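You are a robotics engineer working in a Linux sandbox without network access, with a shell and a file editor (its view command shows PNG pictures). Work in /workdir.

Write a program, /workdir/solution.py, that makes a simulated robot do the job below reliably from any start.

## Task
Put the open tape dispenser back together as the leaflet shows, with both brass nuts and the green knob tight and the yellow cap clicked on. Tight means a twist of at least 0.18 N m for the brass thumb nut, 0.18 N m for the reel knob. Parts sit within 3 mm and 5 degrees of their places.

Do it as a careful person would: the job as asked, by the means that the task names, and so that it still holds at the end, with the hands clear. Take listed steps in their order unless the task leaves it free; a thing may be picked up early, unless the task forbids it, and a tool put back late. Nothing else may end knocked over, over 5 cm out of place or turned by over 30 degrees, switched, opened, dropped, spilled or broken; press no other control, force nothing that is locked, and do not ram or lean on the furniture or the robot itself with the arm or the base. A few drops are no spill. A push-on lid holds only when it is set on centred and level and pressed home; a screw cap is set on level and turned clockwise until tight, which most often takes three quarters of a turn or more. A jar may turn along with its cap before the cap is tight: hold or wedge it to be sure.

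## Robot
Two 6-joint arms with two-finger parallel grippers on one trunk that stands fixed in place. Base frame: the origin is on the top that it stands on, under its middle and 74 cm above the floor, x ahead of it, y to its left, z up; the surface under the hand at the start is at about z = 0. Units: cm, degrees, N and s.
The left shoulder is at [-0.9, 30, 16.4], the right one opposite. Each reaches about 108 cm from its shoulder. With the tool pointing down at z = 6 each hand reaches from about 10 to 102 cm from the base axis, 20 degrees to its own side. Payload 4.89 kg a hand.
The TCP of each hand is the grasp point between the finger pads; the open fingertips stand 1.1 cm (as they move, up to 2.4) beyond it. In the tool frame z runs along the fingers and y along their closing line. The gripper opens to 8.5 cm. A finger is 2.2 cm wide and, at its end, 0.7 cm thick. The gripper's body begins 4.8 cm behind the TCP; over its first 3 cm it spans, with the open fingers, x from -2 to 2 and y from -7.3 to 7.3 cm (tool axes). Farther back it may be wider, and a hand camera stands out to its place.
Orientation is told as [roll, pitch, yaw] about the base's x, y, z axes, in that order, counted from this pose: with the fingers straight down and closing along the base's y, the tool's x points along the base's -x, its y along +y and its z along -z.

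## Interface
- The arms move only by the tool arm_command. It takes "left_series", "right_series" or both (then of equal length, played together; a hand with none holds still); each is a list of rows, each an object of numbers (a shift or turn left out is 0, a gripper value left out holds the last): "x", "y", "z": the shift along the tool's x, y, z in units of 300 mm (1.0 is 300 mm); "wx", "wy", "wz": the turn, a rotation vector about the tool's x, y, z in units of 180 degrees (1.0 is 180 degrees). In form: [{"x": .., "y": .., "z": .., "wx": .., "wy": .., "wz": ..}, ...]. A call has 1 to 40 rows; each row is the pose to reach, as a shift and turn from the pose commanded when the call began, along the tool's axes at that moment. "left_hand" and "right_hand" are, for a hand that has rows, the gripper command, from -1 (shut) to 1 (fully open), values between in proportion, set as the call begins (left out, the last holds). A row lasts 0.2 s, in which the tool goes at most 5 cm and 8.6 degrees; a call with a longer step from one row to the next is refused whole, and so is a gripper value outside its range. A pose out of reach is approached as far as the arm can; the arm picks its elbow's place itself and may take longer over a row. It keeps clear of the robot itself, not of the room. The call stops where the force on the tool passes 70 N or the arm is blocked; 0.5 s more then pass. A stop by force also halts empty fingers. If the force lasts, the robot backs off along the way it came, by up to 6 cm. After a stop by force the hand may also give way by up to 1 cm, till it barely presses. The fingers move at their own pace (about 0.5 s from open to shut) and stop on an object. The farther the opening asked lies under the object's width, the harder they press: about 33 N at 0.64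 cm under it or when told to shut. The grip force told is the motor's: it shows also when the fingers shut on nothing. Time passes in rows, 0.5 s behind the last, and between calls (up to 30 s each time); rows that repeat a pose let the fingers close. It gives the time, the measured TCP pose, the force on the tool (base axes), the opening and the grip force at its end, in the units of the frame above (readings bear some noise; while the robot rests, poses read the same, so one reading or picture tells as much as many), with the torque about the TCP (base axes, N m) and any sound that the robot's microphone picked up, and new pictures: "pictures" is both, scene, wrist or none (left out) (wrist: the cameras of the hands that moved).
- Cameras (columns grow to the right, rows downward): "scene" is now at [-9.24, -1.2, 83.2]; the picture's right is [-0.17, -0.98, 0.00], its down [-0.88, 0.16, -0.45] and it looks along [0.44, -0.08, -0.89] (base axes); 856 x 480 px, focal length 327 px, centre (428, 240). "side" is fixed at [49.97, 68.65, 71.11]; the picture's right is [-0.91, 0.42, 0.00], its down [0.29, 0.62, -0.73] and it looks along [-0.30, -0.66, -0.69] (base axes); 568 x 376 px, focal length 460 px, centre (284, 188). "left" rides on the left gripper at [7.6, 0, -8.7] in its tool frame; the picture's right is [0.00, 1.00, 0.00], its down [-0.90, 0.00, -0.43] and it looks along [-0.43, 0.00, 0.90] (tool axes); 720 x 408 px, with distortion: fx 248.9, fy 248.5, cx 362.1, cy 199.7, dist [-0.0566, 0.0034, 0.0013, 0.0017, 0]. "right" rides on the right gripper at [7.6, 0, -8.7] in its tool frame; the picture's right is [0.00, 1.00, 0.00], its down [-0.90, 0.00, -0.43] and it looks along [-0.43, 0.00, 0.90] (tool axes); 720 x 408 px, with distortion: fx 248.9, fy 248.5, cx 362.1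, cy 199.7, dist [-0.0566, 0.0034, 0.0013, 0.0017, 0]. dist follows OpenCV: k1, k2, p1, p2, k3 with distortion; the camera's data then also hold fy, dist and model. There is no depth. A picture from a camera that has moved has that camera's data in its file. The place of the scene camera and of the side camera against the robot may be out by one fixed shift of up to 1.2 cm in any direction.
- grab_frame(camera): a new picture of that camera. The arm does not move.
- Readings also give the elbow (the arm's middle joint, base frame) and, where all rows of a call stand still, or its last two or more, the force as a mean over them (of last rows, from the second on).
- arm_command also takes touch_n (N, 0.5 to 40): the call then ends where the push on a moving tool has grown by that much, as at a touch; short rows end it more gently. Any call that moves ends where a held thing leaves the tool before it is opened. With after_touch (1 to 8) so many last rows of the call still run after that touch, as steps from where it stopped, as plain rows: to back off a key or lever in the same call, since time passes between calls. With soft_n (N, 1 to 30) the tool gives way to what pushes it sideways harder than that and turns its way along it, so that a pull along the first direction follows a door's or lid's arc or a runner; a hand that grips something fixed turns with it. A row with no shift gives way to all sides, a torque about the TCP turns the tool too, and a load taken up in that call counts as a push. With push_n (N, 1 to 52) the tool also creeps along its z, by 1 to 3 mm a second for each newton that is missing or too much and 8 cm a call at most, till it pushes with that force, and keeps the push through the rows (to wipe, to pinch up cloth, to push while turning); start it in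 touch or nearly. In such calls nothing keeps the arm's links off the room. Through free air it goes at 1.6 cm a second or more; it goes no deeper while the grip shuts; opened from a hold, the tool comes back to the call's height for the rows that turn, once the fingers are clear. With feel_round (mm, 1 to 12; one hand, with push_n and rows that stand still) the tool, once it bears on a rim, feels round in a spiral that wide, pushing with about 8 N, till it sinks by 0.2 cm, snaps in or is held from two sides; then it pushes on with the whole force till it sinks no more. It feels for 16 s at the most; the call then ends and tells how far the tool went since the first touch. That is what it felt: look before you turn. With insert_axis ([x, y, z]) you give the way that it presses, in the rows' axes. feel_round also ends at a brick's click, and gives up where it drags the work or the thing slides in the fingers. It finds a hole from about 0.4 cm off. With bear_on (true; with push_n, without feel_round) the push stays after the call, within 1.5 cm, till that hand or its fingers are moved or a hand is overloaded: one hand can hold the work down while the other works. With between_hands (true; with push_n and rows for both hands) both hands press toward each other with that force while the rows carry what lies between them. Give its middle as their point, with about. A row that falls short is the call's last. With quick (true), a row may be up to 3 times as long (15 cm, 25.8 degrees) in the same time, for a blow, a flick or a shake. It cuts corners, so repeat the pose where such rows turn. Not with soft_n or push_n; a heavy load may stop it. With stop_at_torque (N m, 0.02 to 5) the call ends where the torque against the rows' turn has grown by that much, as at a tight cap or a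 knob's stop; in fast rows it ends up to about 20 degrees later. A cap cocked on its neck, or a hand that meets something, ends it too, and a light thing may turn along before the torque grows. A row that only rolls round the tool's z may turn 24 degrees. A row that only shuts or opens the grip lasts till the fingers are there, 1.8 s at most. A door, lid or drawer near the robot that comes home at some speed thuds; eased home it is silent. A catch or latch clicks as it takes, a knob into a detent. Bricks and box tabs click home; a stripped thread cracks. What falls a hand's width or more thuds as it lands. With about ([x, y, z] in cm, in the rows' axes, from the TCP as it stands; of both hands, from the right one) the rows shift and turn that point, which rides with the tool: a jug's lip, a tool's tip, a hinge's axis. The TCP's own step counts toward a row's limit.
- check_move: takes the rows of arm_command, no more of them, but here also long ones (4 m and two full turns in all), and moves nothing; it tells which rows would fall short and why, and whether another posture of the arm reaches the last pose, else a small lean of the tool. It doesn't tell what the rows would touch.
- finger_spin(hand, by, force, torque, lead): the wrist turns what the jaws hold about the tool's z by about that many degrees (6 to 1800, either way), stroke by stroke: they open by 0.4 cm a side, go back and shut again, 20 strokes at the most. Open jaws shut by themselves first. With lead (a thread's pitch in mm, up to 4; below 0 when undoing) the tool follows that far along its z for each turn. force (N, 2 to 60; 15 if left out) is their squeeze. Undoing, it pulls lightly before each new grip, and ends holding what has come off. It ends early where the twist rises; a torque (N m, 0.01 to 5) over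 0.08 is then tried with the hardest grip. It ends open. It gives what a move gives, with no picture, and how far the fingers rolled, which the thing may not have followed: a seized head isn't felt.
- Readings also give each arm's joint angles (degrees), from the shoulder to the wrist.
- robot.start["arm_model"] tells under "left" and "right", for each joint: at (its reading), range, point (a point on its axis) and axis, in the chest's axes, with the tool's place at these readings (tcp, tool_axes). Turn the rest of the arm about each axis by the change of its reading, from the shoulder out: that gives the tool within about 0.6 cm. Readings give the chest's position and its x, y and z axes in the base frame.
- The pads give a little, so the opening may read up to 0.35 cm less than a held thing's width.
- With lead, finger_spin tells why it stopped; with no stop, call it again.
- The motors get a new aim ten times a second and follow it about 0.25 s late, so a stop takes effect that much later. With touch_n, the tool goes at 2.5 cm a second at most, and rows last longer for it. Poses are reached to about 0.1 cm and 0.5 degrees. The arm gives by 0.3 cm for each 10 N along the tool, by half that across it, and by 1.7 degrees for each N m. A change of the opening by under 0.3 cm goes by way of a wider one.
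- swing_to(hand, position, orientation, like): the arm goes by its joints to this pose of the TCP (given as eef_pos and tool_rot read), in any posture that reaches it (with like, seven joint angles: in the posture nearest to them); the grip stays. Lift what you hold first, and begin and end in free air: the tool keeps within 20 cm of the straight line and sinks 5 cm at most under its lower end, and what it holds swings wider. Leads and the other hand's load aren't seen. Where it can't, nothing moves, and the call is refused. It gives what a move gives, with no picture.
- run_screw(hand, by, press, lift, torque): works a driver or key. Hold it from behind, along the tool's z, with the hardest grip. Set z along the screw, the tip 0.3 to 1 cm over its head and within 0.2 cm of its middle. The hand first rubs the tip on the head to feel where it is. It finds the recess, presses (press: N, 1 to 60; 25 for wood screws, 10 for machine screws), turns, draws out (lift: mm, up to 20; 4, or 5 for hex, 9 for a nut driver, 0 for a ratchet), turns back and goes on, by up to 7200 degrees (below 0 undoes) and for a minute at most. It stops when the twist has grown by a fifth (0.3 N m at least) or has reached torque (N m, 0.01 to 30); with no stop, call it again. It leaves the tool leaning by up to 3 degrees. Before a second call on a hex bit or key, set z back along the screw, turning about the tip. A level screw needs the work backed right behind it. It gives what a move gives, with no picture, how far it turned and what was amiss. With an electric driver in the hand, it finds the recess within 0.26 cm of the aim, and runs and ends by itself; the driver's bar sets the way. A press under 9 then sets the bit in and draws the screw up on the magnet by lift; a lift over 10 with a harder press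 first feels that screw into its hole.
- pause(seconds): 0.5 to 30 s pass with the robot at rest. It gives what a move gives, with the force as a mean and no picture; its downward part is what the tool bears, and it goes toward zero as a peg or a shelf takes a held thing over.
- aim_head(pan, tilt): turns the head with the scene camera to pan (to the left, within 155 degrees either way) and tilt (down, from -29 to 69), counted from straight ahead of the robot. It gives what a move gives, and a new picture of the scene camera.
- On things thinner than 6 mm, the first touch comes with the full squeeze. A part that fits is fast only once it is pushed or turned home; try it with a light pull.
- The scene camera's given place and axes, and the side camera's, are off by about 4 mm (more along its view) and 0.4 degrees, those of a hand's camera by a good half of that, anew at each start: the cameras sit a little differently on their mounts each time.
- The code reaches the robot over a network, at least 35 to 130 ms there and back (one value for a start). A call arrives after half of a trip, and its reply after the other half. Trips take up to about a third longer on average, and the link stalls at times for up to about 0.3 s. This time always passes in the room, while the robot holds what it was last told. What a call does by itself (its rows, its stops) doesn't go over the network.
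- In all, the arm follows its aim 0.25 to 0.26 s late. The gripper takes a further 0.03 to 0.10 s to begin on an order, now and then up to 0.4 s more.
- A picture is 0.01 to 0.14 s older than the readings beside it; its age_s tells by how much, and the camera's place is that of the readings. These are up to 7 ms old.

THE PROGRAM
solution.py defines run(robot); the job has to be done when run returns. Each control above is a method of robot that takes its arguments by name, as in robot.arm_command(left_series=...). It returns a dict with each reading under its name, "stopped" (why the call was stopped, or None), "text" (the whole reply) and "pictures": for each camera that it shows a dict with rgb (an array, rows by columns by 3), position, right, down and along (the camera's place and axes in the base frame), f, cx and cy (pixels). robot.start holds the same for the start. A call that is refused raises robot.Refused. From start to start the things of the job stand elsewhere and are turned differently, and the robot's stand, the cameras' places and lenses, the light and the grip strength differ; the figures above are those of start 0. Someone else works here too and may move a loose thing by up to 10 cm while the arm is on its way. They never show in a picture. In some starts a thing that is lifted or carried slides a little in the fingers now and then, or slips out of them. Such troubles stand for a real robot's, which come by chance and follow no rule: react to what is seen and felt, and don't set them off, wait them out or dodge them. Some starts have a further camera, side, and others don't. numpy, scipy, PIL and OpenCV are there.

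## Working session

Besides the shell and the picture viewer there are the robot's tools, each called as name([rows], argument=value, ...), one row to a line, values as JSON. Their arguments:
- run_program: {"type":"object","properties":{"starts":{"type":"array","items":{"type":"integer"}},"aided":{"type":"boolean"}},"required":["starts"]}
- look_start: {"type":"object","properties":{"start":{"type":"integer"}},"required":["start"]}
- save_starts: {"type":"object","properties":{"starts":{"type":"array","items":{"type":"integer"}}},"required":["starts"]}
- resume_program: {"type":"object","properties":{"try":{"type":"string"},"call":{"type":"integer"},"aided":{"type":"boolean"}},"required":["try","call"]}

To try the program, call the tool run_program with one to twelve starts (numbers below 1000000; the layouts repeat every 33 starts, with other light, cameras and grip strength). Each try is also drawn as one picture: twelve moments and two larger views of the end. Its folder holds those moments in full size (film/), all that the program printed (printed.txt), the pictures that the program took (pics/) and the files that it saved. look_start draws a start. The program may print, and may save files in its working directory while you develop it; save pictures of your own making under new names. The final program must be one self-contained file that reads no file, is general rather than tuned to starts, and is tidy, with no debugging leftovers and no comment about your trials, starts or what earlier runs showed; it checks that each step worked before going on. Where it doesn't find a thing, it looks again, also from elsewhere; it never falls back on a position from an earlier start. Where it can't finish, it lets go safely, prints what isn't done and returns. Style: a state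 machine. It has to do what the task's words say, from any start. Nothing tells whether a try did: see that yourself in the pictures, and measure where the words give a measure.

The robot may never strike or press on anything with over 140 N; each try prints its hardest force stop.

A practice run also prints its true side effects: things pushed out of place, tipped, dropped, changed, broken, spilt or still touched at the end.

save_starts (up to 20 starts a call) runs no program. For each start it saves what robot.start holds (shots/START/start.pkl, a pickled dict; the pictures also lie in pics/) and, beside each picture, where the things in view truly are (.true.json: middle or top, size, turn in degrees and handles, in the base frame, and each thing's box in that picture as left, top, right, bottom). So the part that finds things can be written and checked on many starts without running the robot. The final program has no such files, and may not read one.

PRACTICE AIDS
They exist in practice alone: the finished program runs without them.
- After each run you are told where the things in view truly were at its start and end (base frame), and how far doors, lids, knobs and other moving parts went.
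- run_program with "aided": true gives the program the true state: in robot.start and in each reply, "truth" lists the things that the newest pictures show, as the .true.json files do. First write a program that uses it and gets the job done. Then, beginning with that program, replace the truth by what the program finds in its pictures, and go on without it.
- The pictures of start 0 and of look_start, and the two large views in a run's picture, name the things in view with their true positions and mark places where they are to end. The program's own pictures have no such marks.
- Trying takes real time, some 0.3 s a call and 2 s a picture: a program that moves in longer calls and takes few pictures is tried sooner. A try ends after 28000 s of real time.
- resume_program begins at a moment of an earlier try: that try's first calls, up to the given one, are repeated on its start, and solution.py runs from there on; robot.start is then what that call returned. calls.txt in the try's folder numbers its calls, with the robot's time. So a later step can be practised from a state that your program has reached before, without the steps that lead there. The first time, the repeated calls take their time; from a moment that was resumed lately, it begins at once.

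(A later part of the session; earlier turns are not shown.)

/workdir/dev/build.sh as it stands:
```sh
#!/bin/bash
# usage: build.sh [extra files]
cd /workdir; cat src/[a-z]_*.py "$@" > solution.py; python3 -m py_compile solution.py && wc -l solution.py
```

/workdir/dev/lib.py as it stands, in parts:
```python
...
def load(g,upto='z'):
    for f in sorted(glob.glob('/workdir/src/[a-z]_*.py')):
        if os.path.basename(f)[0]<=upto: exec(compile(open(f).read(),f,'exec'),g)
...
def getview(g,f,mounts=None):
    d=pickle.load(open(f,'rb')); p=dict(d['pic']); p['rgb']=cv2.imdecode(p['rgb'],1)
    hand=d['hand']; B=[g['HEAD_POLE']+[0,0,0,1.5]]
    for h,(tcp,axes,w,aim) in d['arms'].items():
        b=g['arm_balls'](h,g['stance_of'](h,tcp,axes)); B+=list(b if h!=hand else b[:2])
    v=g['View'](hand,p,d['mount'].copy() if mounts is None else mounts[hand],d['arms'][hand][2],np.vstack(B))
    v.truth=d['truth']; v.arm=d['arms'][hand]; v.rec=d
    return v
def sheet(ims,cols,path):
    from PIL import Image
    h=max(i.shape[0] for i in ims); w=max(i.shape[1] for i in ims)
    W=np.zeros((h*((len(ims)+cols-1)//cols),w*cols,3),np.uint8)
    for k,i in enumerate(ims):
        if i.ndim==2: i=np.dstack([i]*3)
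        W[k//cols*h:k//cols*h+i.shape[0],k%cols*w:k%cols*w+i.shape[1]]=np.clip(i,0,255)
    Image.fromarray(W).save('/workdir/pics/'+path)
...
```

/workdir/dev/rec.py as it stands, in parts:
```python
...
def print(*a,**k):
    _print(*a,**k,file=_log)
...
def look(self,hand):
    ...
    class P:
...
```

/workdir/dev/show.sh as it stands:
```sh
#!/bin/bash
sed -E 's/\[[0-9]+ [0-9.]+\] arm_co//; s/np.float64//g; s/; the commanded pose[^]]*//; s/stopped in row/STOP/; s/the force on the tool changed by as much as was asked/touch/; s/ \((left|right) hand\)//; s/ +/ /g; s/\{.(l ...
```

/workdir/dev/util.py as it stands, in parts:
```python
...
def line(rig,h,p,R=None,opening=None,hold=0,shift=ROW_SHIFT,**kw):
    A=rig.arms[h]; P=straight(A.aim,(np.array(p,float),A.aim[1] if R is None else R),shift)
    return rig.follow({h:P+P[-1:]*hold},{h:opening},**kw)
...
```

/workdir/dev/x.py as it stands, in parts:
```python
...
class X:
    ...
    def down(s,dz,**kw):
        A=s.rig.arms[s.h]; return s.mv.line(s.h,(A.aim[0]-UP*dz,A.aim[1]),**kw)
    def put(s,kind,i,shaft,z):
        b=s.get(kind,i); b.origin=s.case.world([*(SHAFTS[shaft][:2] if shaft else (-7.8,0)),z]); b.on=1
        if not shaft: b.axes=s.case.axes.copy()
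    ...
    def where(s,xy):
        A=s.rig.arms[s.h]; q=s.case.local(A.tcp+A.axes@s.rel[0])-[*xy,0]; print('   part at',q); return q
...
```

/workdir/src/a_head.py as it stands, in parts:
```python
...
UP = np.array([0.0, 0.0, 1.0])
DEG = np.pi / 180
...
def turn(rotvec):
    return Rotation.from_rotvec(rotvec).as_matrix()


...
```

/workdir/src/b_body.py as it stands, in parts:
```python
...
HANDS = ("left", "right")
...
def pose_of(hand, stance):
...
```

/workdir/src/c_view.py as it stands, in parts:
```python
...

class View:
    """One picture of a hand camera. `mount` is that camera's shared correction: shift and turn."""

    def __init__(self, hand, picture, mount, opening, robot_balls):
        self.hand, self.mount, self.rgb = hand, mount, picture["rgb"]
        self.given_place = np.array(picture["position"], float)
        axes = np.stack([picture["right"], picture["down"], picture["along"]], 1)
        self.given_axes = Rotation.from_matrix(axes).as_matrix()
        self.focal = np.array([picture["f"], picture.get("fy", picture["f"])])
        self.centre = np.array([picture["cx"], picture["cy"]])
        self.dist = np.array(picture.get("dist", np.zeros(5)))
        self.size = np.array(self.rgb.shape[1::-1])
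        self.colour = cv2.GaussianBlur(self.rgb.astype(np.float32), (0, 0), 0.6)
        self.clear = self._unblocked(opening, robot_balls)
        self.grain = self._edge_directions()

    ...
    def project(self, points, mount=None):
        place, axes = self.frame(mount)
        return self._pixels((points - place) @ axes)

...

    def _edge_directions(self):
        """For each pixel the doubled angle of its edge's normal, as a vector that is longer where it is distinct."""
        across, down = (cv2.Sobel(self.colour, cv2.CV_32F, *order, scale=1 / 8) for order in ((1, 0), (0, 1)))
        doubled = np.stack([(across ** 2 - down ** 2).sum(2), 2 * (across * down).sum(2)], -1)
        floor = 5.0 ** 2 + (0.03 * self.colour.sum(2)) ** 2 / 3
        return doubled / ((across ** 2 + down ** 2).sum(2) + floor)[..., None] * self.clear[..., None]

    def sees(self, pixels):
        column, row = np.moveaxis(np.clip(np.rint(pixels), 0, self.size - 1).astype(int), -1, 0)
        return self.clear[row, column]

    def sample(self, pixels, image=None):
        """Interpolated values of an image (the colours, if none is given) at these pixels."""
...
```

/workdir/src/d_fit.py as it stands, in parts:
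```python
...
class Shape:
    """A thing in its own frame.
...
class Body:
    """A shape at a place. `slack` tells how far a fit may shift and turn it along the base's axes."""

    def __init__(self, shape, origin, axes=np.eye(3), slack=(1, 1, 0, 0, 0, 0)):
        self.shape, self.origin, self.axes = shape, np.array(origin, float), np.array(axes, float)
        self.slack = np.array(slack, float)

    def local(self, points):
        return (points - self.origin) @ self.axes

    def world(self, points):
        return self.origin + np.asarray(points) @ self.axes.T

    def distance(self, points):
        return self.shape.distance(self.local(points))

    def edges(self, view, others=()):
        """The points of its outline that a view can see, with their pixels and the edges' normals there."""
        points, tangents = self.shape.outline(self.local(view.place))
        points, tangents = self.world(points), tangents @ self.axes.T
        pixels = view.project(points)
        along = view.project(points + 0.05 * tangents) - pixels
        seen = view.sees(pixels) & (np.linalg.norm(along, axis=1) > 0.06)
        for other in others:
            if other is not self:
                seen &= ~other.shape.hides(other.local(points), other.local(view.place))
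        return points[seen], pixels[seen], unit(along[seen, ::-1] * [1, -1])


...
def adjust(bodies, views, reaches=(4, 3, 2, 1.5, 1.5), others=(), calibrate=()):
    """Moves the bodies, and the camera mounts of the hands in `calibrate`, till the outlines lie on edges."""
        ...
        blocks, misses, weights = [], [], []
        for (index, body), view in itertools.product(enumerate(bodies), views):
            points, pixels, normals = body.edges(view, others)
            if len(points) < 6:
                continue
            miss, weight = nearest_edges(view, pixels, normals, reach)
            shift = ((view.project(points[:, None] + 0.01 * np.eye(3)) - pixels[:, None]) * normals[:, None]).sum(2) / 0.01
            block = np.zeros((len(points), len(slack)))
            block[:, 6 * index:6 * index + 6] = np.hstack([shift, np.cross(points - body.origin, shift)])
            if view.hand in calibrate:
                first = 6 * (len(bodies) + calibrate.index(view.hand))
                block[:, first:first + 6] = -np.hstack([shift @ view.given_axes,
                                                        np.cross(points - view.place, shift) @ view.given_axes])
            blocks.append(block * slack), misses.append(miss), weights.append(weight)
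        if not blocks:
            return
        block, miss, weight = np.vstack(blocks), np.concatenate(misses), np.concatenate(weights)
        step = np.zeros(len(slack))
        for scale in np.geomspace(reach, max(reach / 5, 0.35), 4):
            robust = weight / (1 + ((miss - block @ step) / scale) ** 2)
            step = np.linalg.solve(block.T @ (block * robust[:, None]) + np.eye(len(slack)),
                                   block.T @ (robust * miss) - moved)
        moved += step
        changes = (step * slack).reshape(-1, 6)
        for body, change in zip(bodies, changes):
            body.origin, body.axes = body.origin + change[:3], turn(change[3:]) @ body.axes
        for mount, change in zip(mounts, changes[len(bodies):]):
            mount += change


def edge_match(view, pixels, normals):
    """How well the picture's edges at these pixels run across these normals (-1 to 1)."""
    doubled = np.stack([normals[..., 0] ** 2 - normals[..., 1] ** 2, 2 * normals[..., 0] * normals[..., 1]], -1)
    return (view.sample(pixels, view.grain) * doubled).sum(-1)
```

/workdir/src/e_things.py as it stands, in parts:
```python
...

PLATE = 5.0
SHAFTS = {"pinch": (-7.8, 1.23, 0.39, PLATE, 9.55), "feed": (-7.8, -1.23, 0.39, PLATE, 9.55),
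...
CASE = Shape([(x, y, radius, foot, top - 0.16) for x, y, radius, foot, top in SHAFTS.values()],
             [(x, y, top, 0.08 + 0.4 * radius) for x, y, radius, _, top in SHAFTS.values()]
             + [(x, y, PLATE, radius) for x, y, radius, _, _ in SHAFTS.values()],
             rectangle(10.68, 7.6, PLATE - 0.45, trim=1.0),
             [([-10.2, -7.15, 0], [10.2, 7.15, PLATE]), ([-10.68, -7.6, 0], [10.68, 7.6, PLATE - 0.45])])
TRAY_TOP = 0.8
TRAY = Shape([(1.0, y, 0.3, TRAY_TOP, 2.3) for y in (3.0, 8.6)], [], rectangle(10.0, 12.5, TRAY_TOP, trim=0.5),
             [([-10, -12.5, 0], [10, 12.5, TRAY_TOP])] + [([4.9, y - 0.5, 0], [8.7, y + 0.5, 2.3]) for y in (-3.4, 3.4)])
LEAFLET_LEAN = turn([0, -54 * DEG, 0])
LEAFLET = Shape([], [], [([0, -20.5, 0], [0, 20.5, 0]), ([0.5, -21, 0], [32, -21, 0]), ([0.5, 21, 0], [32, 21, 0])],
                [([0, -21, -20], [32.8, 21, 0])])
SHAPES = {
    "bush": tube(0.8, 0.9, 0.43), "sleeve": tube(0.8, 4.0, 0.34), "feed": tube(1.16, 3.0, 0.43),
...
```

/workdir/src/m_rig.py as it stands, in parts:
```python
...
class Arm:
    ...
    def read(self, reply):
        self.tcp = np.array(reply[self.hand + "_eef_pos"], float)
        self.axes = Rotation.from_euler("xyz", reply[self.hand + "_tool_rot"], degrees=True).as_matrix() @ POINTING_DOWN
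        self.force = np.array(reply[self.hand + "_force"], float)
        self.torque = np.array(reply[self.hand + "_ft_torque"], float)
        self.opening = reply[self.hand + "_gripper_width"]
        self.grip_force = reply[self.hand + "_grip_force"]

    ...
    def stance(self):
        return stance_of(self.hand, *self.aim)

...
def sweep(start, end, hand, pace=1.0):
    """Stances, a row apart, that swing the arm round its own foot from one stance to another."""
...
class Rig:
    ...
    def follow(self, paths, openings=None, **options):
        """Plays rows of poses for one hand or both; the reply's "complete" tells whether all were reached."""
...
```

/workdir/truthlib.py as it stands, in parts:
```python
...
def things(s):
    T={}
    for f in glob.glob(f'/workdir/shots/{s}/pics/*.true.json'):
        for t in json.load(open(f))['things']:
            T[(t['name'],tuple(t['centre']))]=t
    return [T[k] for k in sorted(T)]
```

View /workdir/pics/a.png

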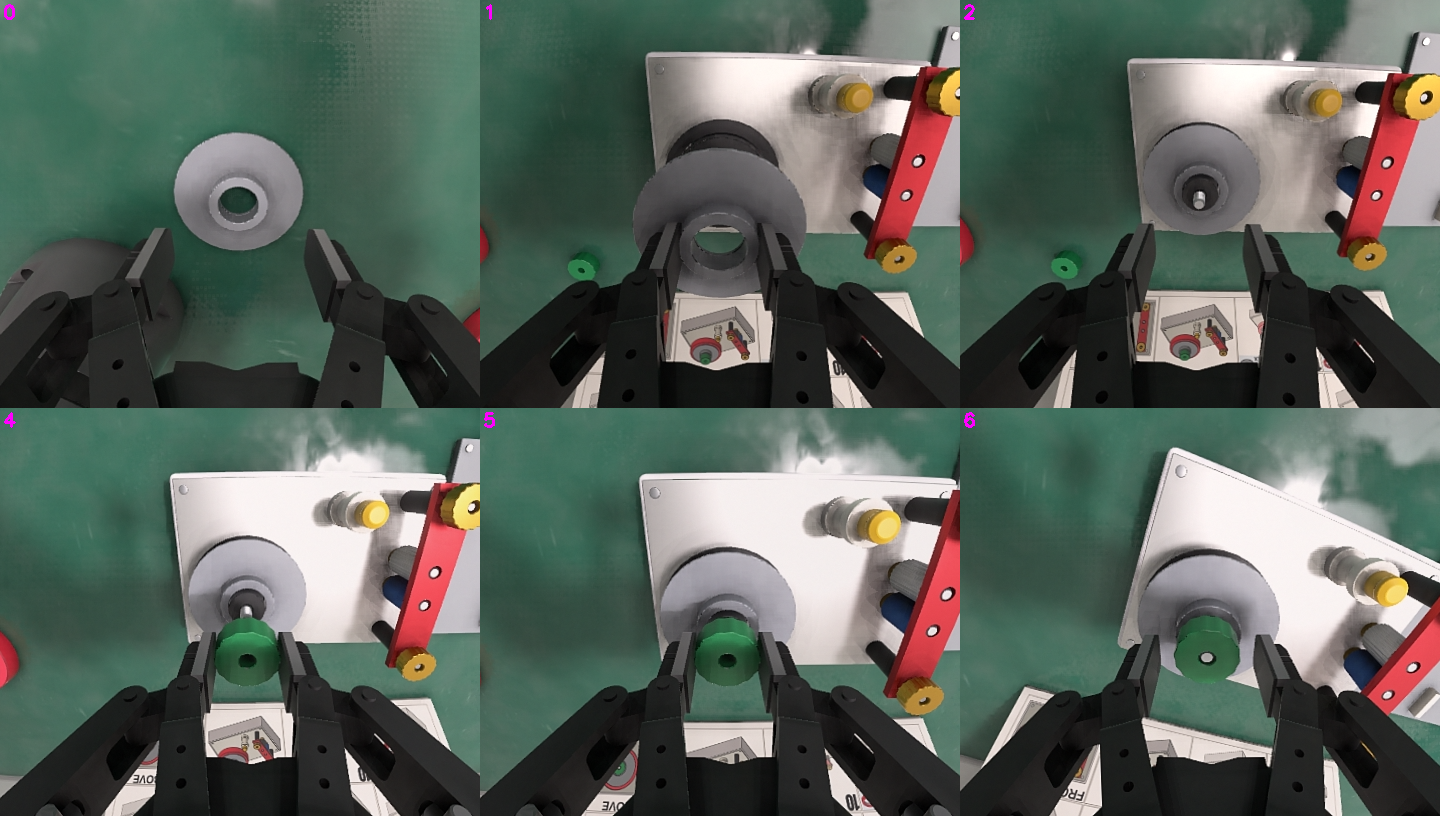

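```bash
cd /workdir && tail -1 runs/021_start10/calls.txt; diff <(sed -n 268,286p runs/020_start10/calls.txt) <(sed -n 268,286p runs/021_start10/calls.txt) | head -20; cat > dev/t12.py <<'E'
def run(robot):
    x=X(robot); rig=x.rig; x.h='right'; A=rig.arms['right']; x.case.origin+=[-.25,.15,0]
    x.put('bush',0,'feed',5); x.put('bush',1,'pinch',5); x.put('feed',0,'feed',5.9); x.put('pinch',0,'pinch',5.9); x.put('sleeve',0,'near stud',5); x.put('sleeve',1,'far stud',5); x.put('bar',0,None,9); x.put('nut',0,'far stud',9.6); x.put('nut',1,'near stud',9.6)
    x.put('spool',0,'guide',5); x.put('cap',0,'guide',8.98)
    def test(h,n):
        A=rig.arms[h]; x.mv.line(h,A.aim,0,settle=3)
        for k in range(n):
            p,R=A.aim; r=rig.follow({h:[(p,R@turn(UP*a*DEG)) for a in (2,4,6,8,10,10)]})
            T=[]
            for j in range(5): T.append(robot.pause(seconds=.5)[h+'_ft_torque'][2])
            print('      TQ',T,np.mean(T))
            if not r['complete'] or 'crack' in r['text']: break
    q=A.stance; q[5]=100*DEG; rig.follow({'right':[pose_of('right',k) for k in sweep(A.stance,q,'right')]}); print(A.stance[5]/DEG)
    q=A.stance; q[5]=-100*DEG; rig.follow({'right':[pose_of('right',k) for k in sweep(A.stance,q,'right')]}); print(A.stance[5]/DEG)
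    test('right',10); x.mv.line('right',A.aim,5,settle=2); x.down(-6); rig.look('right')
E
dev/build.sh dev/rec.py dev/util.py dev/T10.py dev/x.py dev/t12.py
```

```text
324 1005.0 s grab_frame
11,19c11,19
< 278 738.7 s arm_command
< 279 741.5 s arm_command
< 280 741.6 s grab_frame
< 281 742.9 s arm_command
< 282 744.0 s arm_command
< 283 747.0 s arm_command
< 284 748.6 s arm_command
< 285 750.0 s arm_command
< 286 750.2 s grab_frame
---
> 278 736.0 s arm_command
> 279 738.9 s arm_command
> 280 739.0 s grab_frame
> 281 740.2 s arm_command
> 282 741.3 s arm_command
> 283 744.3 s arm_command
> 284 745.7 s arm_command
> 285 747.1 s arm_command
> 286 747.2 s grab_frame
777 solution.py
```

resume_program(try="021_start10", call=324)

```text
start 10: the program ran to its end; ended at 1091 s after 66 calls; force stops 0; side effects: none; picture: runs/022_start10/film.png
truly, at the start (base frame, cm): open dispenser case middle [34.8, 5.0, 5.6], turned -90.0 degrees; brass bush middle [33.7, 47.3, 0.5], turned -68.0 degrees; pillar sleeve middle [34.5, 31.4, 2.8], turned -116.0 degrees; brass bush middle [49.0, 42.0, 0.5], turned -84.0 degrees; pillar sleeve middle [8.1, 28.3, 2.0], turned 172.0 degrees; ribbed feed roller middle [46.3, -4.7, 1.5], turned -149.0 degrees; rubber pinch roller middle [15.4, -2.1, 1.5], turned 168.0 degrees; bridge bar middle [40.7, 32.0, 2.3], turned 0.0 degrees; guide spool middle [23.9, 15.9, 2.0], turned 116.0 degrees; reel hub middle [37.3, -15.9, 2.3], turned 145.0 degrees; small tape roll middle [46.1, -35.2, 1.0], turned -175.0 degrees; reel flange middle [15.2, -27.9, 0.8], turned -115.0 degrees; brass thumb nut middle [36.2, 39.0, 1.6], turned 107.0 degrees; brass thumb nut middle [46.0, 8.7, 0.8], turned 108.0 degrees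; shaft cap middle [20.0, -17.9, 0.7], turned -92.0 degrees; reel knob middle [50.1, -17.0, 0.8], turned -45.0 degrees
truly, at the end (base frame, cm): open dispenser case middle [34.2, 5.0, 5.6], turned -93.0 degrees; brass bush middle [33.5, 12.8, 5.5], turned -114.0 degrees; pillar sleeve middle [40.2, 12.4, 7.0], turned -117.0 degrees; pillar sleeve middle [29.0, 13.1, 7.0], turned 109.0 degrees; ribbed feed roller middle [33.4, 12.8, 7.4], turned -167.0 degrees; rubber pinch roller middle [35.9, 12.7, 7.4], turned -135.0 degrees; bridge bar middle [34.6, 12.8, 9.3], turned -93.0 degrees; guide spool middle [29.4, 7.9, 7.0], turned 82.0 degrees; reel hub middle [35.4, -0.1, 7.3], turned 129.0 degrees; small tape roll middle [46.0, -34.8, 1.0], turned -174.0 degrees; reel flange middle [35.5, 0.0, 8.1], turned -44.0 degrees; brass thumb nut middle [40.3, 12.5, 10.3], turned 35.0 degrees; brass thumb nut middle [29.1, 13.1, 10.3], turned 74.0 degrees; shaft cap middle [29.4, 7.9, 9.7], turned -27.0 degrees; reel knob middle [35.4, -0.1, 10.4], turned 57.0 degrees; dispenser leaflet middle [64.2, 5.0, 13.3], turned -90.0 degrees
```

```bash
cd /workdir && dev/show.sh runs/022_start10/log.txt 200
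```

```text
 1005.7 r n8 -> [35.5 0.17 12.28] [-0.2, -0.3, -59.8] F[0.3 -0.8 -0.3] T[0.03 -0.02 0.01] w5.16 g0 
100.0
 1011.4 r n25 -> [35.52 0.13 12.27] [-0.1, 0.5, 140.2] F[-0.7 0. 0.7] T[0.04 -0.03 0.04] w5.16 g0 
-100.0
 1013.0 r n4 h-1.0 -> [35.51 0.12 12.29] [-0.1, 0.5, 140.2] F[0.3 0.5 0.5] T[0.21 -0.26 0.06] w3.47 g35 
 1014.8 r n6 -> [35.48 0.14 12.28] [-0.2, 0.4, 130.8] F[1.5 5.1 -0.5] T[0.05 -0.01 0.42] w3.47 g35 
 TQ [0.23, 0.15, 0.17, 0.11, 0.03] 0.138
 1022.2 r n6 -> [35.47 0.07 12.27] [-0.1, 0.2, 120.6] F[0.9 0.5 -0.1] T[-0.07 0.1 0.34] w3.47 g35 
 TQ [0.01, -0.08, -0.01, -0.09, -0.01] -0.036
 1029.8 r n6 -> [35.48 0.04 12.25] [-0.1, 0.4, 111.1] F[0.6 0.5 0.7] T[0.22 -0.22 0.33] w3.33 g32 
 TQ [0.13, 0.2, 0.13, 0.06, 0.09] 0.122
 1037.1 r n6 -> [35.42 0.05 12.25] [0.1, 0.6, 101.6] F[-2.6 -2.9 0.3] T[0.02 0.17 0.58] w3.40 g34 
 TQ [0.57, 0.42, 0.34, 0.3, 0.11] 0.34800000000000003
 1044.5 r n6 -> [35.44 0.08 12.25] [0.0, 0.2, 91.0] F[-5.7 -1.9 -0.4] T[-0.02 -0.01 0.47] w3.46 g34 
 TQ [0.27, 0.14, 0.25, 0.15, 0.05] 0.17200000000000001
 1052.7 r n6 -> [35.47 0.07 12.31] [-0.2, 0.3, 80.4] F[-2.1 -0.3 0.4] T[-0.01 -0.18 0.18] w3.44 g34 
 TQ [-0.14, -0.17, -0.07, -0.08, -0.26] -0.14400000000000002
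 1060.0 r n6 -> [35.45 0.11 12.34] [-0.2, 0.3, 71.2] F[5.2 -0.3 -1. ] T[0.06 0.11 0.23] w3.43 g34 
 TQ [0.3, 0.48, 0.33, -0.02, 0.25] 0.268
 1067.4 r n6 -> [35.45 0.1 12.33] [-0.2, 0.3, 60.9] F[-0.3 -1.7 -0.4] T[0.06 0.27 0.37] w3.45 g34 
 TQ [0.04, -0.04, -0.14, -0.02, -0.03] -0.038
 1074.9 r n6 -> [35.53 0.11 12.39] [-0.1, 0.2, 50.3] F[2.4 -0.8 -1.2] T[0.09 0.16 -0.01] w3.45 g34 
 TQ [0.17, 0.06, -0.02, 0.07, 0.13] 0.082
 1082.4 r n6 -> [35.55 0.07 12.37] [-0.1, 0.0, 40.8] F[0.3 -2.3 1.1] T[0.06 0.07 0.31] w3.41 g33 
 TQ [0.22, 0.02, 0.41, 0.03, 0.17] 0.16999999999999998
 1090.2 r n3 h0.18 -> [35.54 0.06 12.35] [-0.2, 0.0, 40.3] F[0.1 0.1 -0.9] T[-0.01 0. -0.04] w5.00 g0 
 1091.2 r n2 -> [35.34 -0.13 18.38] [-0.1, -0.1, 40.3] F[-0.7 -0.9 0.2] T[0.02 0.02 0.02] w5.00 g0 
view 0 right
```

```bash
cd /workdir && cat > src/f_plan.py <<'E'


# ---------------------------------------------------------------- the bench from above

CELL = 0.25
GRID = np.stack(np.meshgrid(np.arange(-6, 68, CELL), np.arange(-68, 68, CELL), indexing="ij"), -1)


class Plan:
    """The views laid over one another at a height: what lies at that height is sharp, and glare is outvoted."""

    def __init__(self, views, height):
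        self.points = np.dstack([GRID, np.broadcast_to(height, GRID.shape[:2])]).astype(np.float32)
        layers = np.full((*GRID.shape[:2], 3, len(views)), 999, np.float32)
        for layer, view in zip(np.moveaxis(layers, -1, 0), views):
            offsets = self.points - view.place
            steep = np.hypot(offsets[..., 0], offsets[..., 1]) < -1.4 * offsets[..., 2]
            pixels = view.project(self.points[steep])
            layer[steep] = np.where(view.sees(pixels)[:, None], view.sample(pixels), 999)
        layers.sort(axis=-1)
        self.count = (layers[:, :, 0] < 999).sum(-1)
        middle = np.stack([np.maximum(self.count - 1, 0) // 2, self.count // 2], -1)[:, :, None]
        self.colour = np.take_along_axis(layers, middle, -1).mean(-1) * (self.count > 0)[..., None].astype(np.float32)
E
cat > dev/p1.py <<'E'
import sys; sys.path[:0]=['/workdir/dev']
import lib,time,glob
lib.load(globals(),'f')
ims=[];cs=[]
for s in sys.argv[2:]:
    M={h:np.zeros(6) for h in HANDS}
    V=[lib.getview(globals(),f,M) for f in sorted(glob.glob(f'/workdir/runs/006_start{s}/v*.pkl'))]
    t=time.time(); P=Plan(V,float(sys.argv[1])); print(time.time()-t)
    ims.append(cv2.resize(P.colour[::-1,::-1],None,fx=1.5,fy=1.5)); cs.append(cv2.resize(P.count[::-1,::-1].astype(np.uint8)*40,None,fx=1.5,fy=1.5))
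lib.sheet(ims[:5]+cs[:1],2,'a.png')
E
python3 dev/p1.py 0.7 0 3 9 17 26
```

```text
0.7716095447540283
0.5185153484344482
0.5093541145324707
0.4850335121154785
0.5052211284637451
```

View /workdir/pics/a.png

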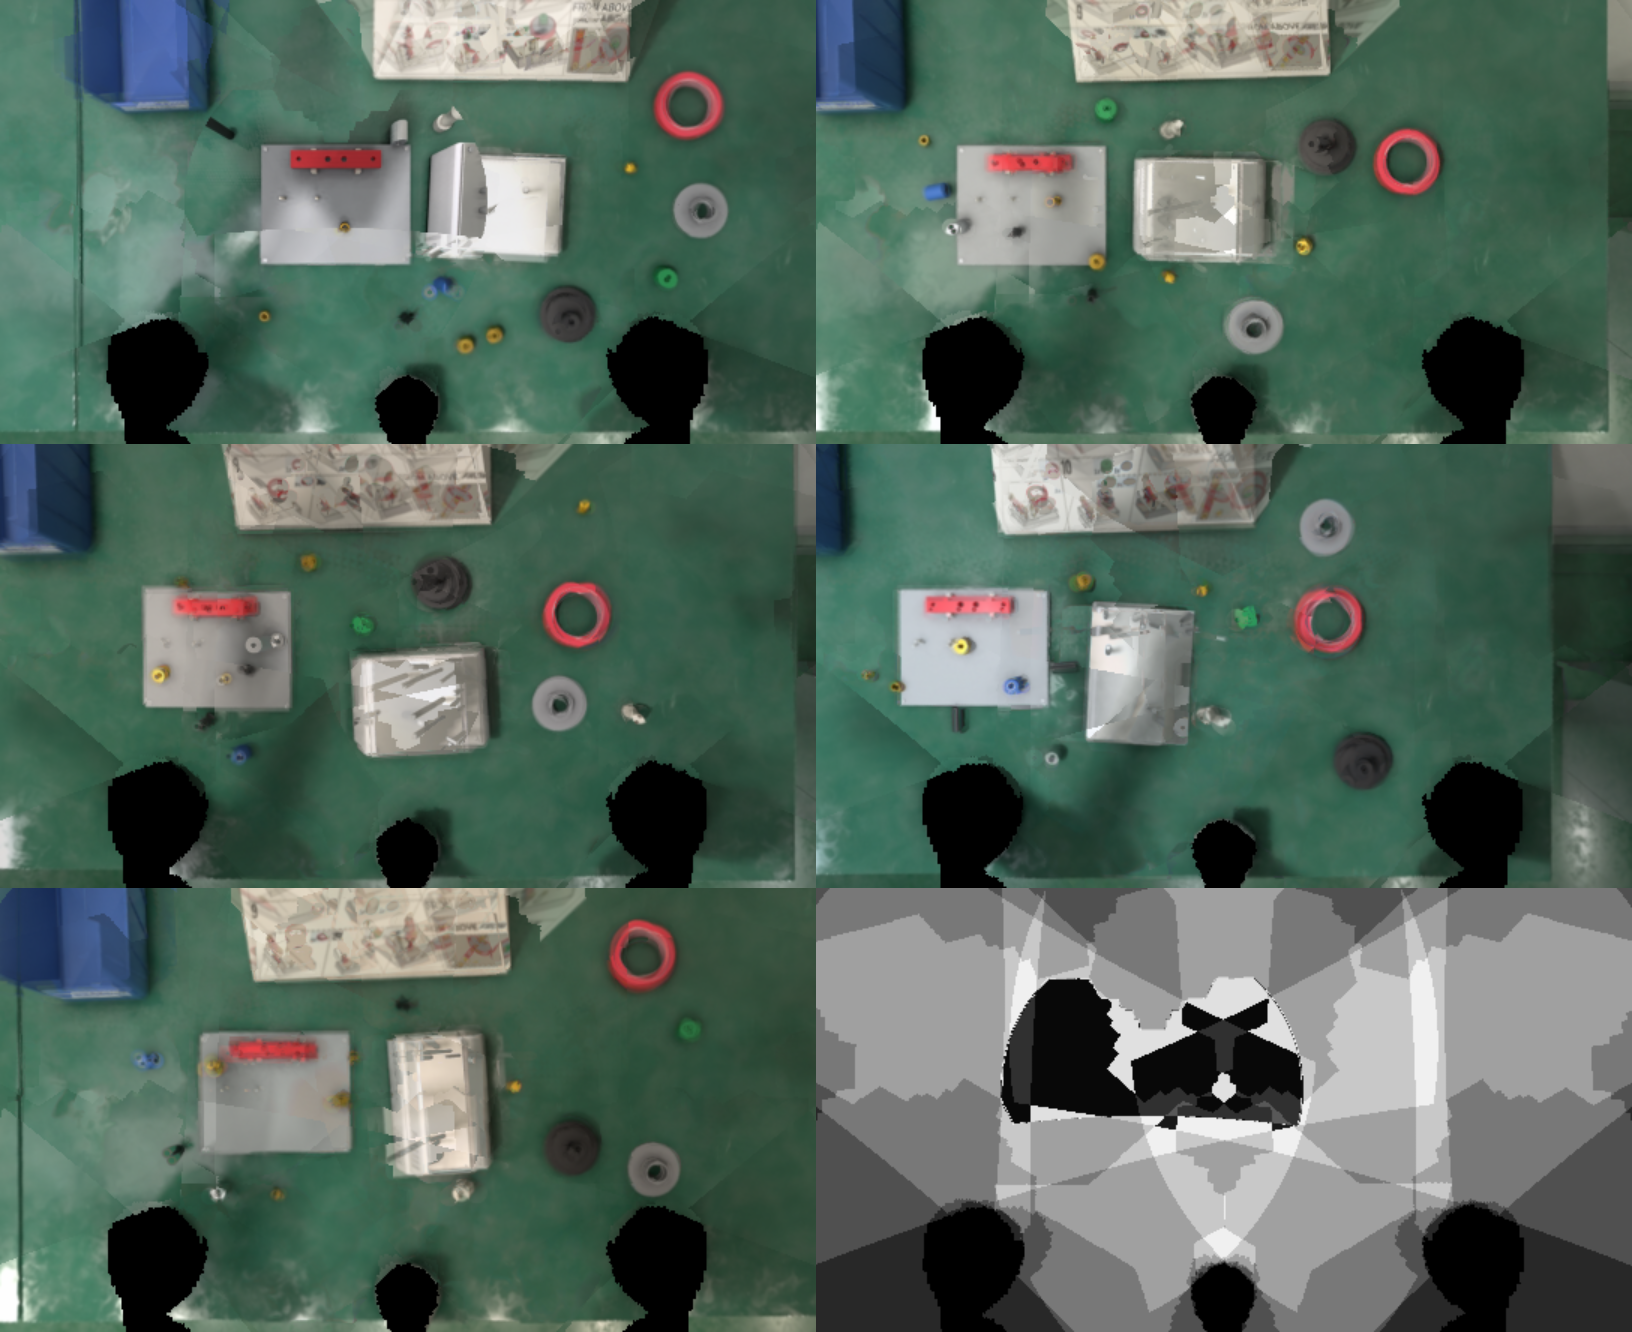

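```bash
cd /workdir && cat > dev/p2.py <<'E'
import sys; sys.path[:0]=['/workdir/dev','/workdir']
import lib,truthlib,pickle
lib.load(globals(),'e')
for s in range(33):
    d=pickle.load(open(f'/workdir/shots/{s}/start.pkl','rb')); T=truthlib.things(s)
    c=[t for t in T if 'case' in t['name']]; l=[t for t in T if 'leaflet' in t['name']]
    ly=[(t['name'].split()[-1],t['centre'],t['tilt'],t['yaw']) for t in T if t['tilt']>3 and abs(t['centre'][1])<64 and 'leaflet' not in t['name']]
    print(s,np.round(d['left_eef_pos']),np.round(d['right_eef_pos']),round(d['left_tool_rot'][2]),round(d['right_tool_rot'][2]),[(t['centre'][:2],t['yaw']) for t in c],[t['centre'][:2] for t in l],ly)
E
python3 dev/p2.py | tr -s ' ' | sed 's/\. / /g; s/\.\]/]/g'
```

```text
0 [56 -2 30] [ 47 -54 36] 0 0 [([34.0, -14.5], -93.0)] [] [('roller', [45.3, 1.8, 1.2], 90, 90.0)]
1 [30 78 28] [38 5 32] 0 0 [([34.4, 13.0], -94.0)] [] []
2 [54 14 27] [ 49 -28 31] 0 0 [([30.0, -7.1], -89.0)] [] []
3 [58 43 30] [56 -4 28] 0 0 [([33.6, 4.1], -91.0)] [] [('roller', [36.1, 47.5, 1.2], 90, 10.0)]
4 [63 7 30] [ 48 -40 33] 0 0 [([38.1, -10.7], -180.0)] [] []
5 [50 47 29] [56 -8 30] 0 0 [([20.5, 0.0], -178.0)] [[64.2, 5.0]] []
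6 [64 39 32] [ 54 -16 35] 0 0 [([30.8, -3.1], 77.0)] [[64.4, -5.8]] []
7 [55 10 28] [ 57 -41 36] 0 0 [([20.2, -12.9], -180.0)] [[64.3, -11.7]] []
8 [67 19 26] [ 53 -31 29] 0 0 [([22.7, -4.3], -88.0)] [[63.2, -2.5]] []
9 [55 47 34] [56 -7 36] 0 0 [([25.8, -2.3], 93.0)] [] [('bush', [44.5, 37.8, 0.8], 41, -27.0)]
10 [56 44 32] [55 -9 31] 0 0 [([34.8, 5.0], -90.0)] [] []
11 [58 35 26] [ 55 -13 35] 0 0 [([34.0, 5.0], 34.0)] [] []
12 [56 1 34] [ 53 -48 26] 0 0 [([34.8, -15.0], -90.0)] [] []
13 [55 29 28] [ 56 -21 30] 0 0 [([20.9, -2.2], 82.0)] [] []
14 [61 49 36] [47 1 28] 0 0 [([23.7, 0.2], -4.0)] [[58.6, 0.2]] []
15 [54 16 32] [ 54 -26 26] 0 0 [([38.2, -8.0], -98.0)] [] []
16 [58 20 28] [ 55 -29 29] 0 0 [([34.8, 5.0], -90.0)] [] []
17 [30 77 33] [38 6 30] 0 0 [([30.0, 14.8], 177.0)] [] [('sleeve', [21.7, 44.6, 0.7], 90, 91.0), ('sleeve', [30.8, 26.9, 0.7], 90, 4.0)]
18 [63 35 33] [56 -6 36] 0 0 [([32.8, -1.5], 82.0)] [] [('sleeve', [28.8, 41.5, 0.7], 90, -176.0)]
19 [59 35 26] [ 54 -17 34] 0 0 [([23.4, 1.1], -88.0)] [[54.2, 5.0]] []
20 [62 18 28] [ 55 -33 31] 0 0 [([35.8, -11.3], 152.0)] [[62.0, -5.8]] []
21 [55 13 31] [ 59 -30 27] 0 0 [([41.1, -2.8], 178.0)] [] [('sleeve', [38.5, 37.0, 0.7], 90, -167.0)]
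22 [62 32 28] [ 54 -16 30] 0 0 [([38.9, 4.3], -91.0)] [[64.2, 5.0]] []
23 [64 10 26] [ 45 -34 35] 0 0 [([35.1, -13.3], -92.0)] [] []
24 [54 17 35] [ 54 -25 32] 0 0 [([40.2, -4.1], 151.0)] [] []
25 [67 35 30] [ 61 -17 27] 0 0 [([34.8, -10.0], -90.0)] [] []
26 [54 15 29] [ 52 -21 34] 0 0 [([32.3, -5.3], -176.0)] [] [('bush', [39.5, 8.9, 0.8], 43, 15.0)]
27 [50 25 35] [ 53 -17 34] 0 0 [([41.4, -4.2], -81.0)] [[64.9, -9.2]] []
28 [57 17 30] [ 61 -35 36] 0 0 [([39.4, -3.9], 174.0)] [[64.6, -0.2]] []
29 [52 41 35] [ 59 -10 30] 0 0 [([25.6, 5.8], -89.0)] [] []
30 [51 24 36] [ 55 -25 29] 0 0 [([35.9, -3.6], -85.0)] [] [('bush', [44.4, 17.4, 0.9], 43, -52.0)]
31 [54 16 27] [ 48 -29 28] 0 0 [([25.2, -6.3], -88.0)] [] []
32 [53 55 26] [47 3 29] 0 0 [([35.2, 15.1], -92.0)] [] []
```

```bash
cd /workdir && python3 - <<'E'
import re
p='src/c_view.py'; s=open(p).read()
a=s.index('    def _edge_directions'); b=s.index('    def sees')
s=s[:a]+s[b:]
s=s.replace("self.grain = self._edge_directions()","self.grain = edge_directions(self.colour) * self.clear[..., None]")
s=s.replace('''class View:''','''def edge_directions(colour):
    """For each pixel the doubled angle of its edge's normal, as a vector that is longer where it is distinct."""
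    across, down = (cv2.Sobel(colour, cv2.CV_32F, *order, scale=1 / 8) for order in ((1, 0), (0, 1)))
    doubled = np.stack([(across ** 2 - down ** 2).sum(2), 2 * (across * down).sum(2)], -1)
    floor = 5.0 ** 2 + (0.03 * colour.sum(2)) ** 2 / 3
    return doubled / ((across ** 2 + down ** 2).sum(2) + floor)[..., None]


def doubled_angle(normals):
    return np.stack([normals[..., 0] ** 2 - normals[..., 1] ** 2, 2 * normals[..., 0] * normals[..., 1]], -1)


class View:''')
open(p,'w').write(s)
p='src/d_fit.py'; s=open(p).read()
s=s.replace("along the base's axes.","along its own axes.")
s=s.replace("np.hstack([shift, np.cross(points - body.origin, shift)])","np.hstack([shift @ body.axes,\n                                                           np.cross(points - body.origin, shift) @ body.axes])")
s=s.replace("body.origin, body.axes = body.origin + change[:3], turn(change[3:]) @ body.axes","body.origin, body.axes = body.world(change[:3]), body.axes @ turn(change[3:])")
a=s.index('def edge_match')
s=s[:a]+'''def edge_matches(body, views, shifts=np.zeros((1, 3)), others=()):
    """How well edges run along each visible point of a body's outline (-1 to 1), for each shift of the body."""
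    matches = [np.zeros((len(shifts), 0))]
    for view in views:
        points, pixels, normals = body.edges(view, others)
        if len(points):
            gradient = (view.project(points[:, None] + 0.1 * np.eye(3)) - pixels[:, None]) / 0.1
            shifted = pixels + np.einsum("sk,pkc->spc", shifts, gradient)
            matches.append((view.sample(shifted, view.grain) * doubled_angle(normals)).sum(-1))
    return np.hstack(matches)


def likeness(matches):
    """The mean of edge matches, lowered where there are few."""
    return matches.sum(-1) / (matches.shape[-1] + 5)


def snap(body, views, shifts, others=()):
    """Moves a body by the best of these shifts and returns its likeness there."""
    scores = likeness(edge_matches(body, views, shifts, others))
    body.origin = body.origin + shifts[scores.argmax()]
    return scores.max()


def level_shifts(reach, step):
    steps = np.arange(-reach, reach + step / 2, step)
    return np.array([(x, y, 0) for x in steps for y in steps if np.hypot(x, y) < 1.1 * reach])
'''
open(p,'w').write(s)
E
cat > src/f_plan.py <<'E'


# ---------------------------------------------------------------- the bench from above

CELL = 0.25
GRID = np.stack(np.meshgrid(np.arange(-6, 68, CELL), np.arange(-68, 68, CELL), indexing="ij"), -1)


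def peaks(image, apart, count):
    """The cells of the highest local maxima of a plan."""
    rows, columns = np.nonzero(image == ndimage.maximum_filter(image, 2 * int(apart / CELL) + 1))
    best = np.argsort(-image[rows, columns])[:count]
    return list(zip(rows[best], columns[best]))


class Plan:
    """The views laid over one another at a height: what lies at that height is sharp, and glare is outvoted."""

    def __init__(self, views, height):
        self.points = np.dstack([GRID, np.broadcast_to(height, GRID.shape[:2])])
        layers = np.full((len(views), *GRID.shape[:2], 3), 999, np.float32)
        grain = np.zeros(GRID.shape, np.float32)
        for layer, view in zip(layers, views):
            offsets = self.points - view.place
            steep = np.hypot(offsets[..., 0], offsets[..., 1]) < -1.4 * offsets[..., 2]
            pixels = view.project(self.points[steep])
            layer[steep] = np.where(view.sees(pixels)[:, None], view.sample(pixels), 999)
            grain += edge_directions(layer) * (ndimage.maximum_filter(layer[..., 0], 3) < 999)[..., None]
        self.count = (layers[..., 0] < 999).sum(0)
        self.grain = grain / (self.count[..., None] + 0.5).astype(np.float32)
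        middle = np.stack([np.maximum(self.count - 1, 0) // 2, self.count // 2])[..., None]
        self.colour = np.take_along_axis(np.sort(layers, axis=0), middle, 0).mean(0) * (self.count > 0)[..., None]

    def places(self, shape, level, yaws, count):
        """The places (x, y) and yaws at which a shape's edges near its own height `level` match best."""
        flat = (np.abs(shape.points[:, 2] - level) < 0.3) & (np.abs(shape.tangents[:, 2]) < 0.1)
        half = int(np.linalg.norm(shape.points[flat, :2], axis=1).max() / CELL) + 4
        scores = []
        for yaw in yaws:
            points, tangents = (each[flat] @ turn(yaw * UP).T for each in (shape.points, shape.tangents))
            kernel = np.zeros((2 * half + 1, 2 * half + 1, 2), np.float32)
            cells = np.rint(points[:, :2] / CELL).astype(int) + half
            np.add.at(kernel, tuple(cells.T), doubled_angle(tangents[:, :2] * [1, -1]))
            kernel = cv2.GaussianBlur(kernel, (0, 0), 1.2)
            scores.append(sum(cv2.filter2D(self.grain[..., k], -1, kernel[..., k], borderType=cv2.BORDER_CONSTANT)
                              for k in range(2)))
        best = np.argmax(scores, axis=0)
        return [(GRID[cell], yaws[best[cell]]) for cell in peaks(np.max(scores, axis=0), 1.5, count)]
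E
cat > src/g_find.py <<'E'


# ---------------------------------------------------------------- finding things

FLAT_SLACK = (1, 1, 0, 0, 0, 0.1)


def best_fit(bodies, views, others=()):
    """Fits each guess and returns the best, with its likeness noted."""
    for body in bodies:
        adjust([body], views, (6, 4, 2.5, 1.5), others)
        body.likeness = likeness(edge_matches(body, views, others=others))[0]
    return max(bodies, key=lambda body: body.likeness)


def find_case(views):
    places = Plan(views, CASE_RIM).places(CASE, CASE_RIM, np.arange(0, 180, 3) * DEG, 4)
    return best_fit([Body(CASE, [*place, 0], turn((yaw + flip) * UP), FLAT_SLACK)
                     for place, yaw in places for flip in (0, np.pi)], views)


def find_fixtures(views, case):
    """The tray, the leaflet with the wall behind it, and the blue bin if there is one."""
    plan = Plan(views, TRAY_TOP / 2)
    tray, leaflet = (best_fit([Body(shape, [*place, 0], turn(yaw * UP) @ lean, slack)
                               for place, yaw in plan.places(shape, level, np.arange(-21, 22, 1.5) * DEG, count)], views, [case])
                     for shape, level, lean, slack, count in ((TRAY, TRAY_TOP, np.eye(3), FLAT_SLACK, 3),
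                                                              (LEAFLET, 0, np.eye(3), FLAT_SLACK, 10)))
    fixtures = [tray, leaflet]
    red, green, blue = np.moveaxis(plan.colour, -1, 0)
    bulk = ndimage.binary_opening((blue > 1.5 * red) & (blue > 1.15 * green), np.ones((20, 20)))
    if bulk.any():
        low, high = GRID[bulk].min(0) - 1.5, GRID[bulk].max(0) + 1.5
        fixtures.append(Body(Shape(blocks=[([*low, 0], [*np.where(high > 68, high + 15, high), BIN_TOP])]), np.zeros(3)))
    return fixtures
E
python3 - <<'E'
p='/workdir/src/e_things.py'; s=open(p).read()
a=s.index('LEAFLET_LEAN'); b=s.index('SHAPES = ')
s=s[:a]+'''LEAFLET_RISE = np.array([np.cos(54 * DEG), 0, np.sin(54 * DEG)])
LEAFLET = Shape([], [], [([0, y, 0], [0, y + 14, 0]) for y in (-21, -7, 7)]
                + [([0, y, 0], [0, y, 0] + 20 * LEAFLET_RISE) for y in (-21, 21)],
                [([x, -21, 0], [20, 21, z]) for x, _, z in np.arange(0.3, 33.5, 1.0)[:, None] * LEAFLET_RISE]
                + [([20, -150, 0], [40, 150, 150])])
BIN_TOP = 13.0
'''+s[b:]
s=s.replace('PLATE = 5.0','PLATE, CASE_RIM = 5.0, 4.55').replace('PLATE - 0.45','CASE_RIM')
open(p,'w').write(s)
E
cat > dev/p3.py <<'E'
import sys; sys.path[:0]=['/workdir/dev','/workdir']
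import lib,time,glob,truthlib
lib.load(globals(),'g')
for s in sys.argv[1:]:
    M={h:np.zeros(6) for h in HANDS}
    V=[lib.getview(globals(),f,M) for f in sorted(glob.glob(f'/workdir/runs/006_start{s}/v*.pkl'))]
    T=truthlib.things(int(s)); yaw=lambda b:round(np.arctan2(b.axes[1,0],b.axes[0,0])/DEG,1)
    t=time.time(); c=find_case(V); t1=time.time(); F=find_fixtures(V,c); print(s,'t %.1f %.1f'%(t1-t,time.time()-t1),[(b.origin[:2],yaw(b),round(float(b.likeness),2)) for b in [c]+F[:2]],[b.shape.blocks for b in F[2:]])
    print('    ',[(t['centre'],t['yaw']) for t in T if t['name'].split()[-1] in('case','bar','leaflet','bin')])
E
python3 dev/p3.py 0 1 3 9 17 26 | tr -d '\n' | sed 's/array//g; s/np.float64//g; s/  */ /g; s/\([0-9]* t \)/\n\1/g'
```

```text
0 t 7.6 6.7 [(([ 34.059, -14.634]), (-92.7), 0.44), (([33.698, 12.047]), (0.1), 0.62), (([ 55.233, -15.54 ]), (0.0), 0.63)] [([[[49.25, 32. , 0. ], [84.25, 57. , 13. ]]])] [([40.7, 12.0, 2.3], 0.0), ([34.0, -14.5, 5.6], -93.0)]
1 t 3.9 4.3 [(([34.252, 13.285]), (-94.1), 0.33), (([33.407, 41.715]), (0.6), 0.53), (([55.081, 11.706]), (-0.7), 0.6)] [] [([40.7, 42.0, 2.3], 0.0), ([34.4, 13.0, 5.6], -94.0)]
3 t 4.7 4.4 [(([33.546, 4.089]), (-90.5), 0.42), (([33.644, 31.995]), (-0.3), 0.68), (([55.019, 3.632]), (1.5), 0.79)] [([[[49. , 52. , 0. ], [84.25, 84.25, 13. ]]])] [([40.7, 32.0, 2.3], 0.0), ([33.6, 4.1, 5.6], -91.0)]
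9 t 5.9 5.1 [(([25.686, -2.403]), (94.4), 0.38), (([33.306, 31.632]), (0.2), 0.42), (([54.095, 7.089]), (1.7), 0.59)] [([[[49. , 51.5 , 0. ], [84.25, 84.25, 13. ]]])] [([40.7, 32.0, 2.3], 0.0), ([25.8, -2.3, 5.6], 93.0)]
17 t 3.9 5.0 [(([29.704, 14.432]), (176.8), 0.35), (([34.014, 41.561]), (-0.3), 0.47), (([53.477, 16.141]), (2.0), 0.61)] [] [([40.7, 42.0, 2.3], 0.0), ([30.0, 14.8, 5.6], 177.0)]
26 t 4.3 4.3 [(([32.093, -5.733]), (-176.6), 0.38), (([33.931, 21.728]), (1.3), 0.46), (([53.057, 3.713]), (2.6), 0.63)] [([[[49.5 , 42.5 , 0. ], [84.25, 84.25, 13. ]]])] [([40.7, 22.0, 2.3], 0.0), ([32.3, -5.3, 5.6], -176.0)]
```

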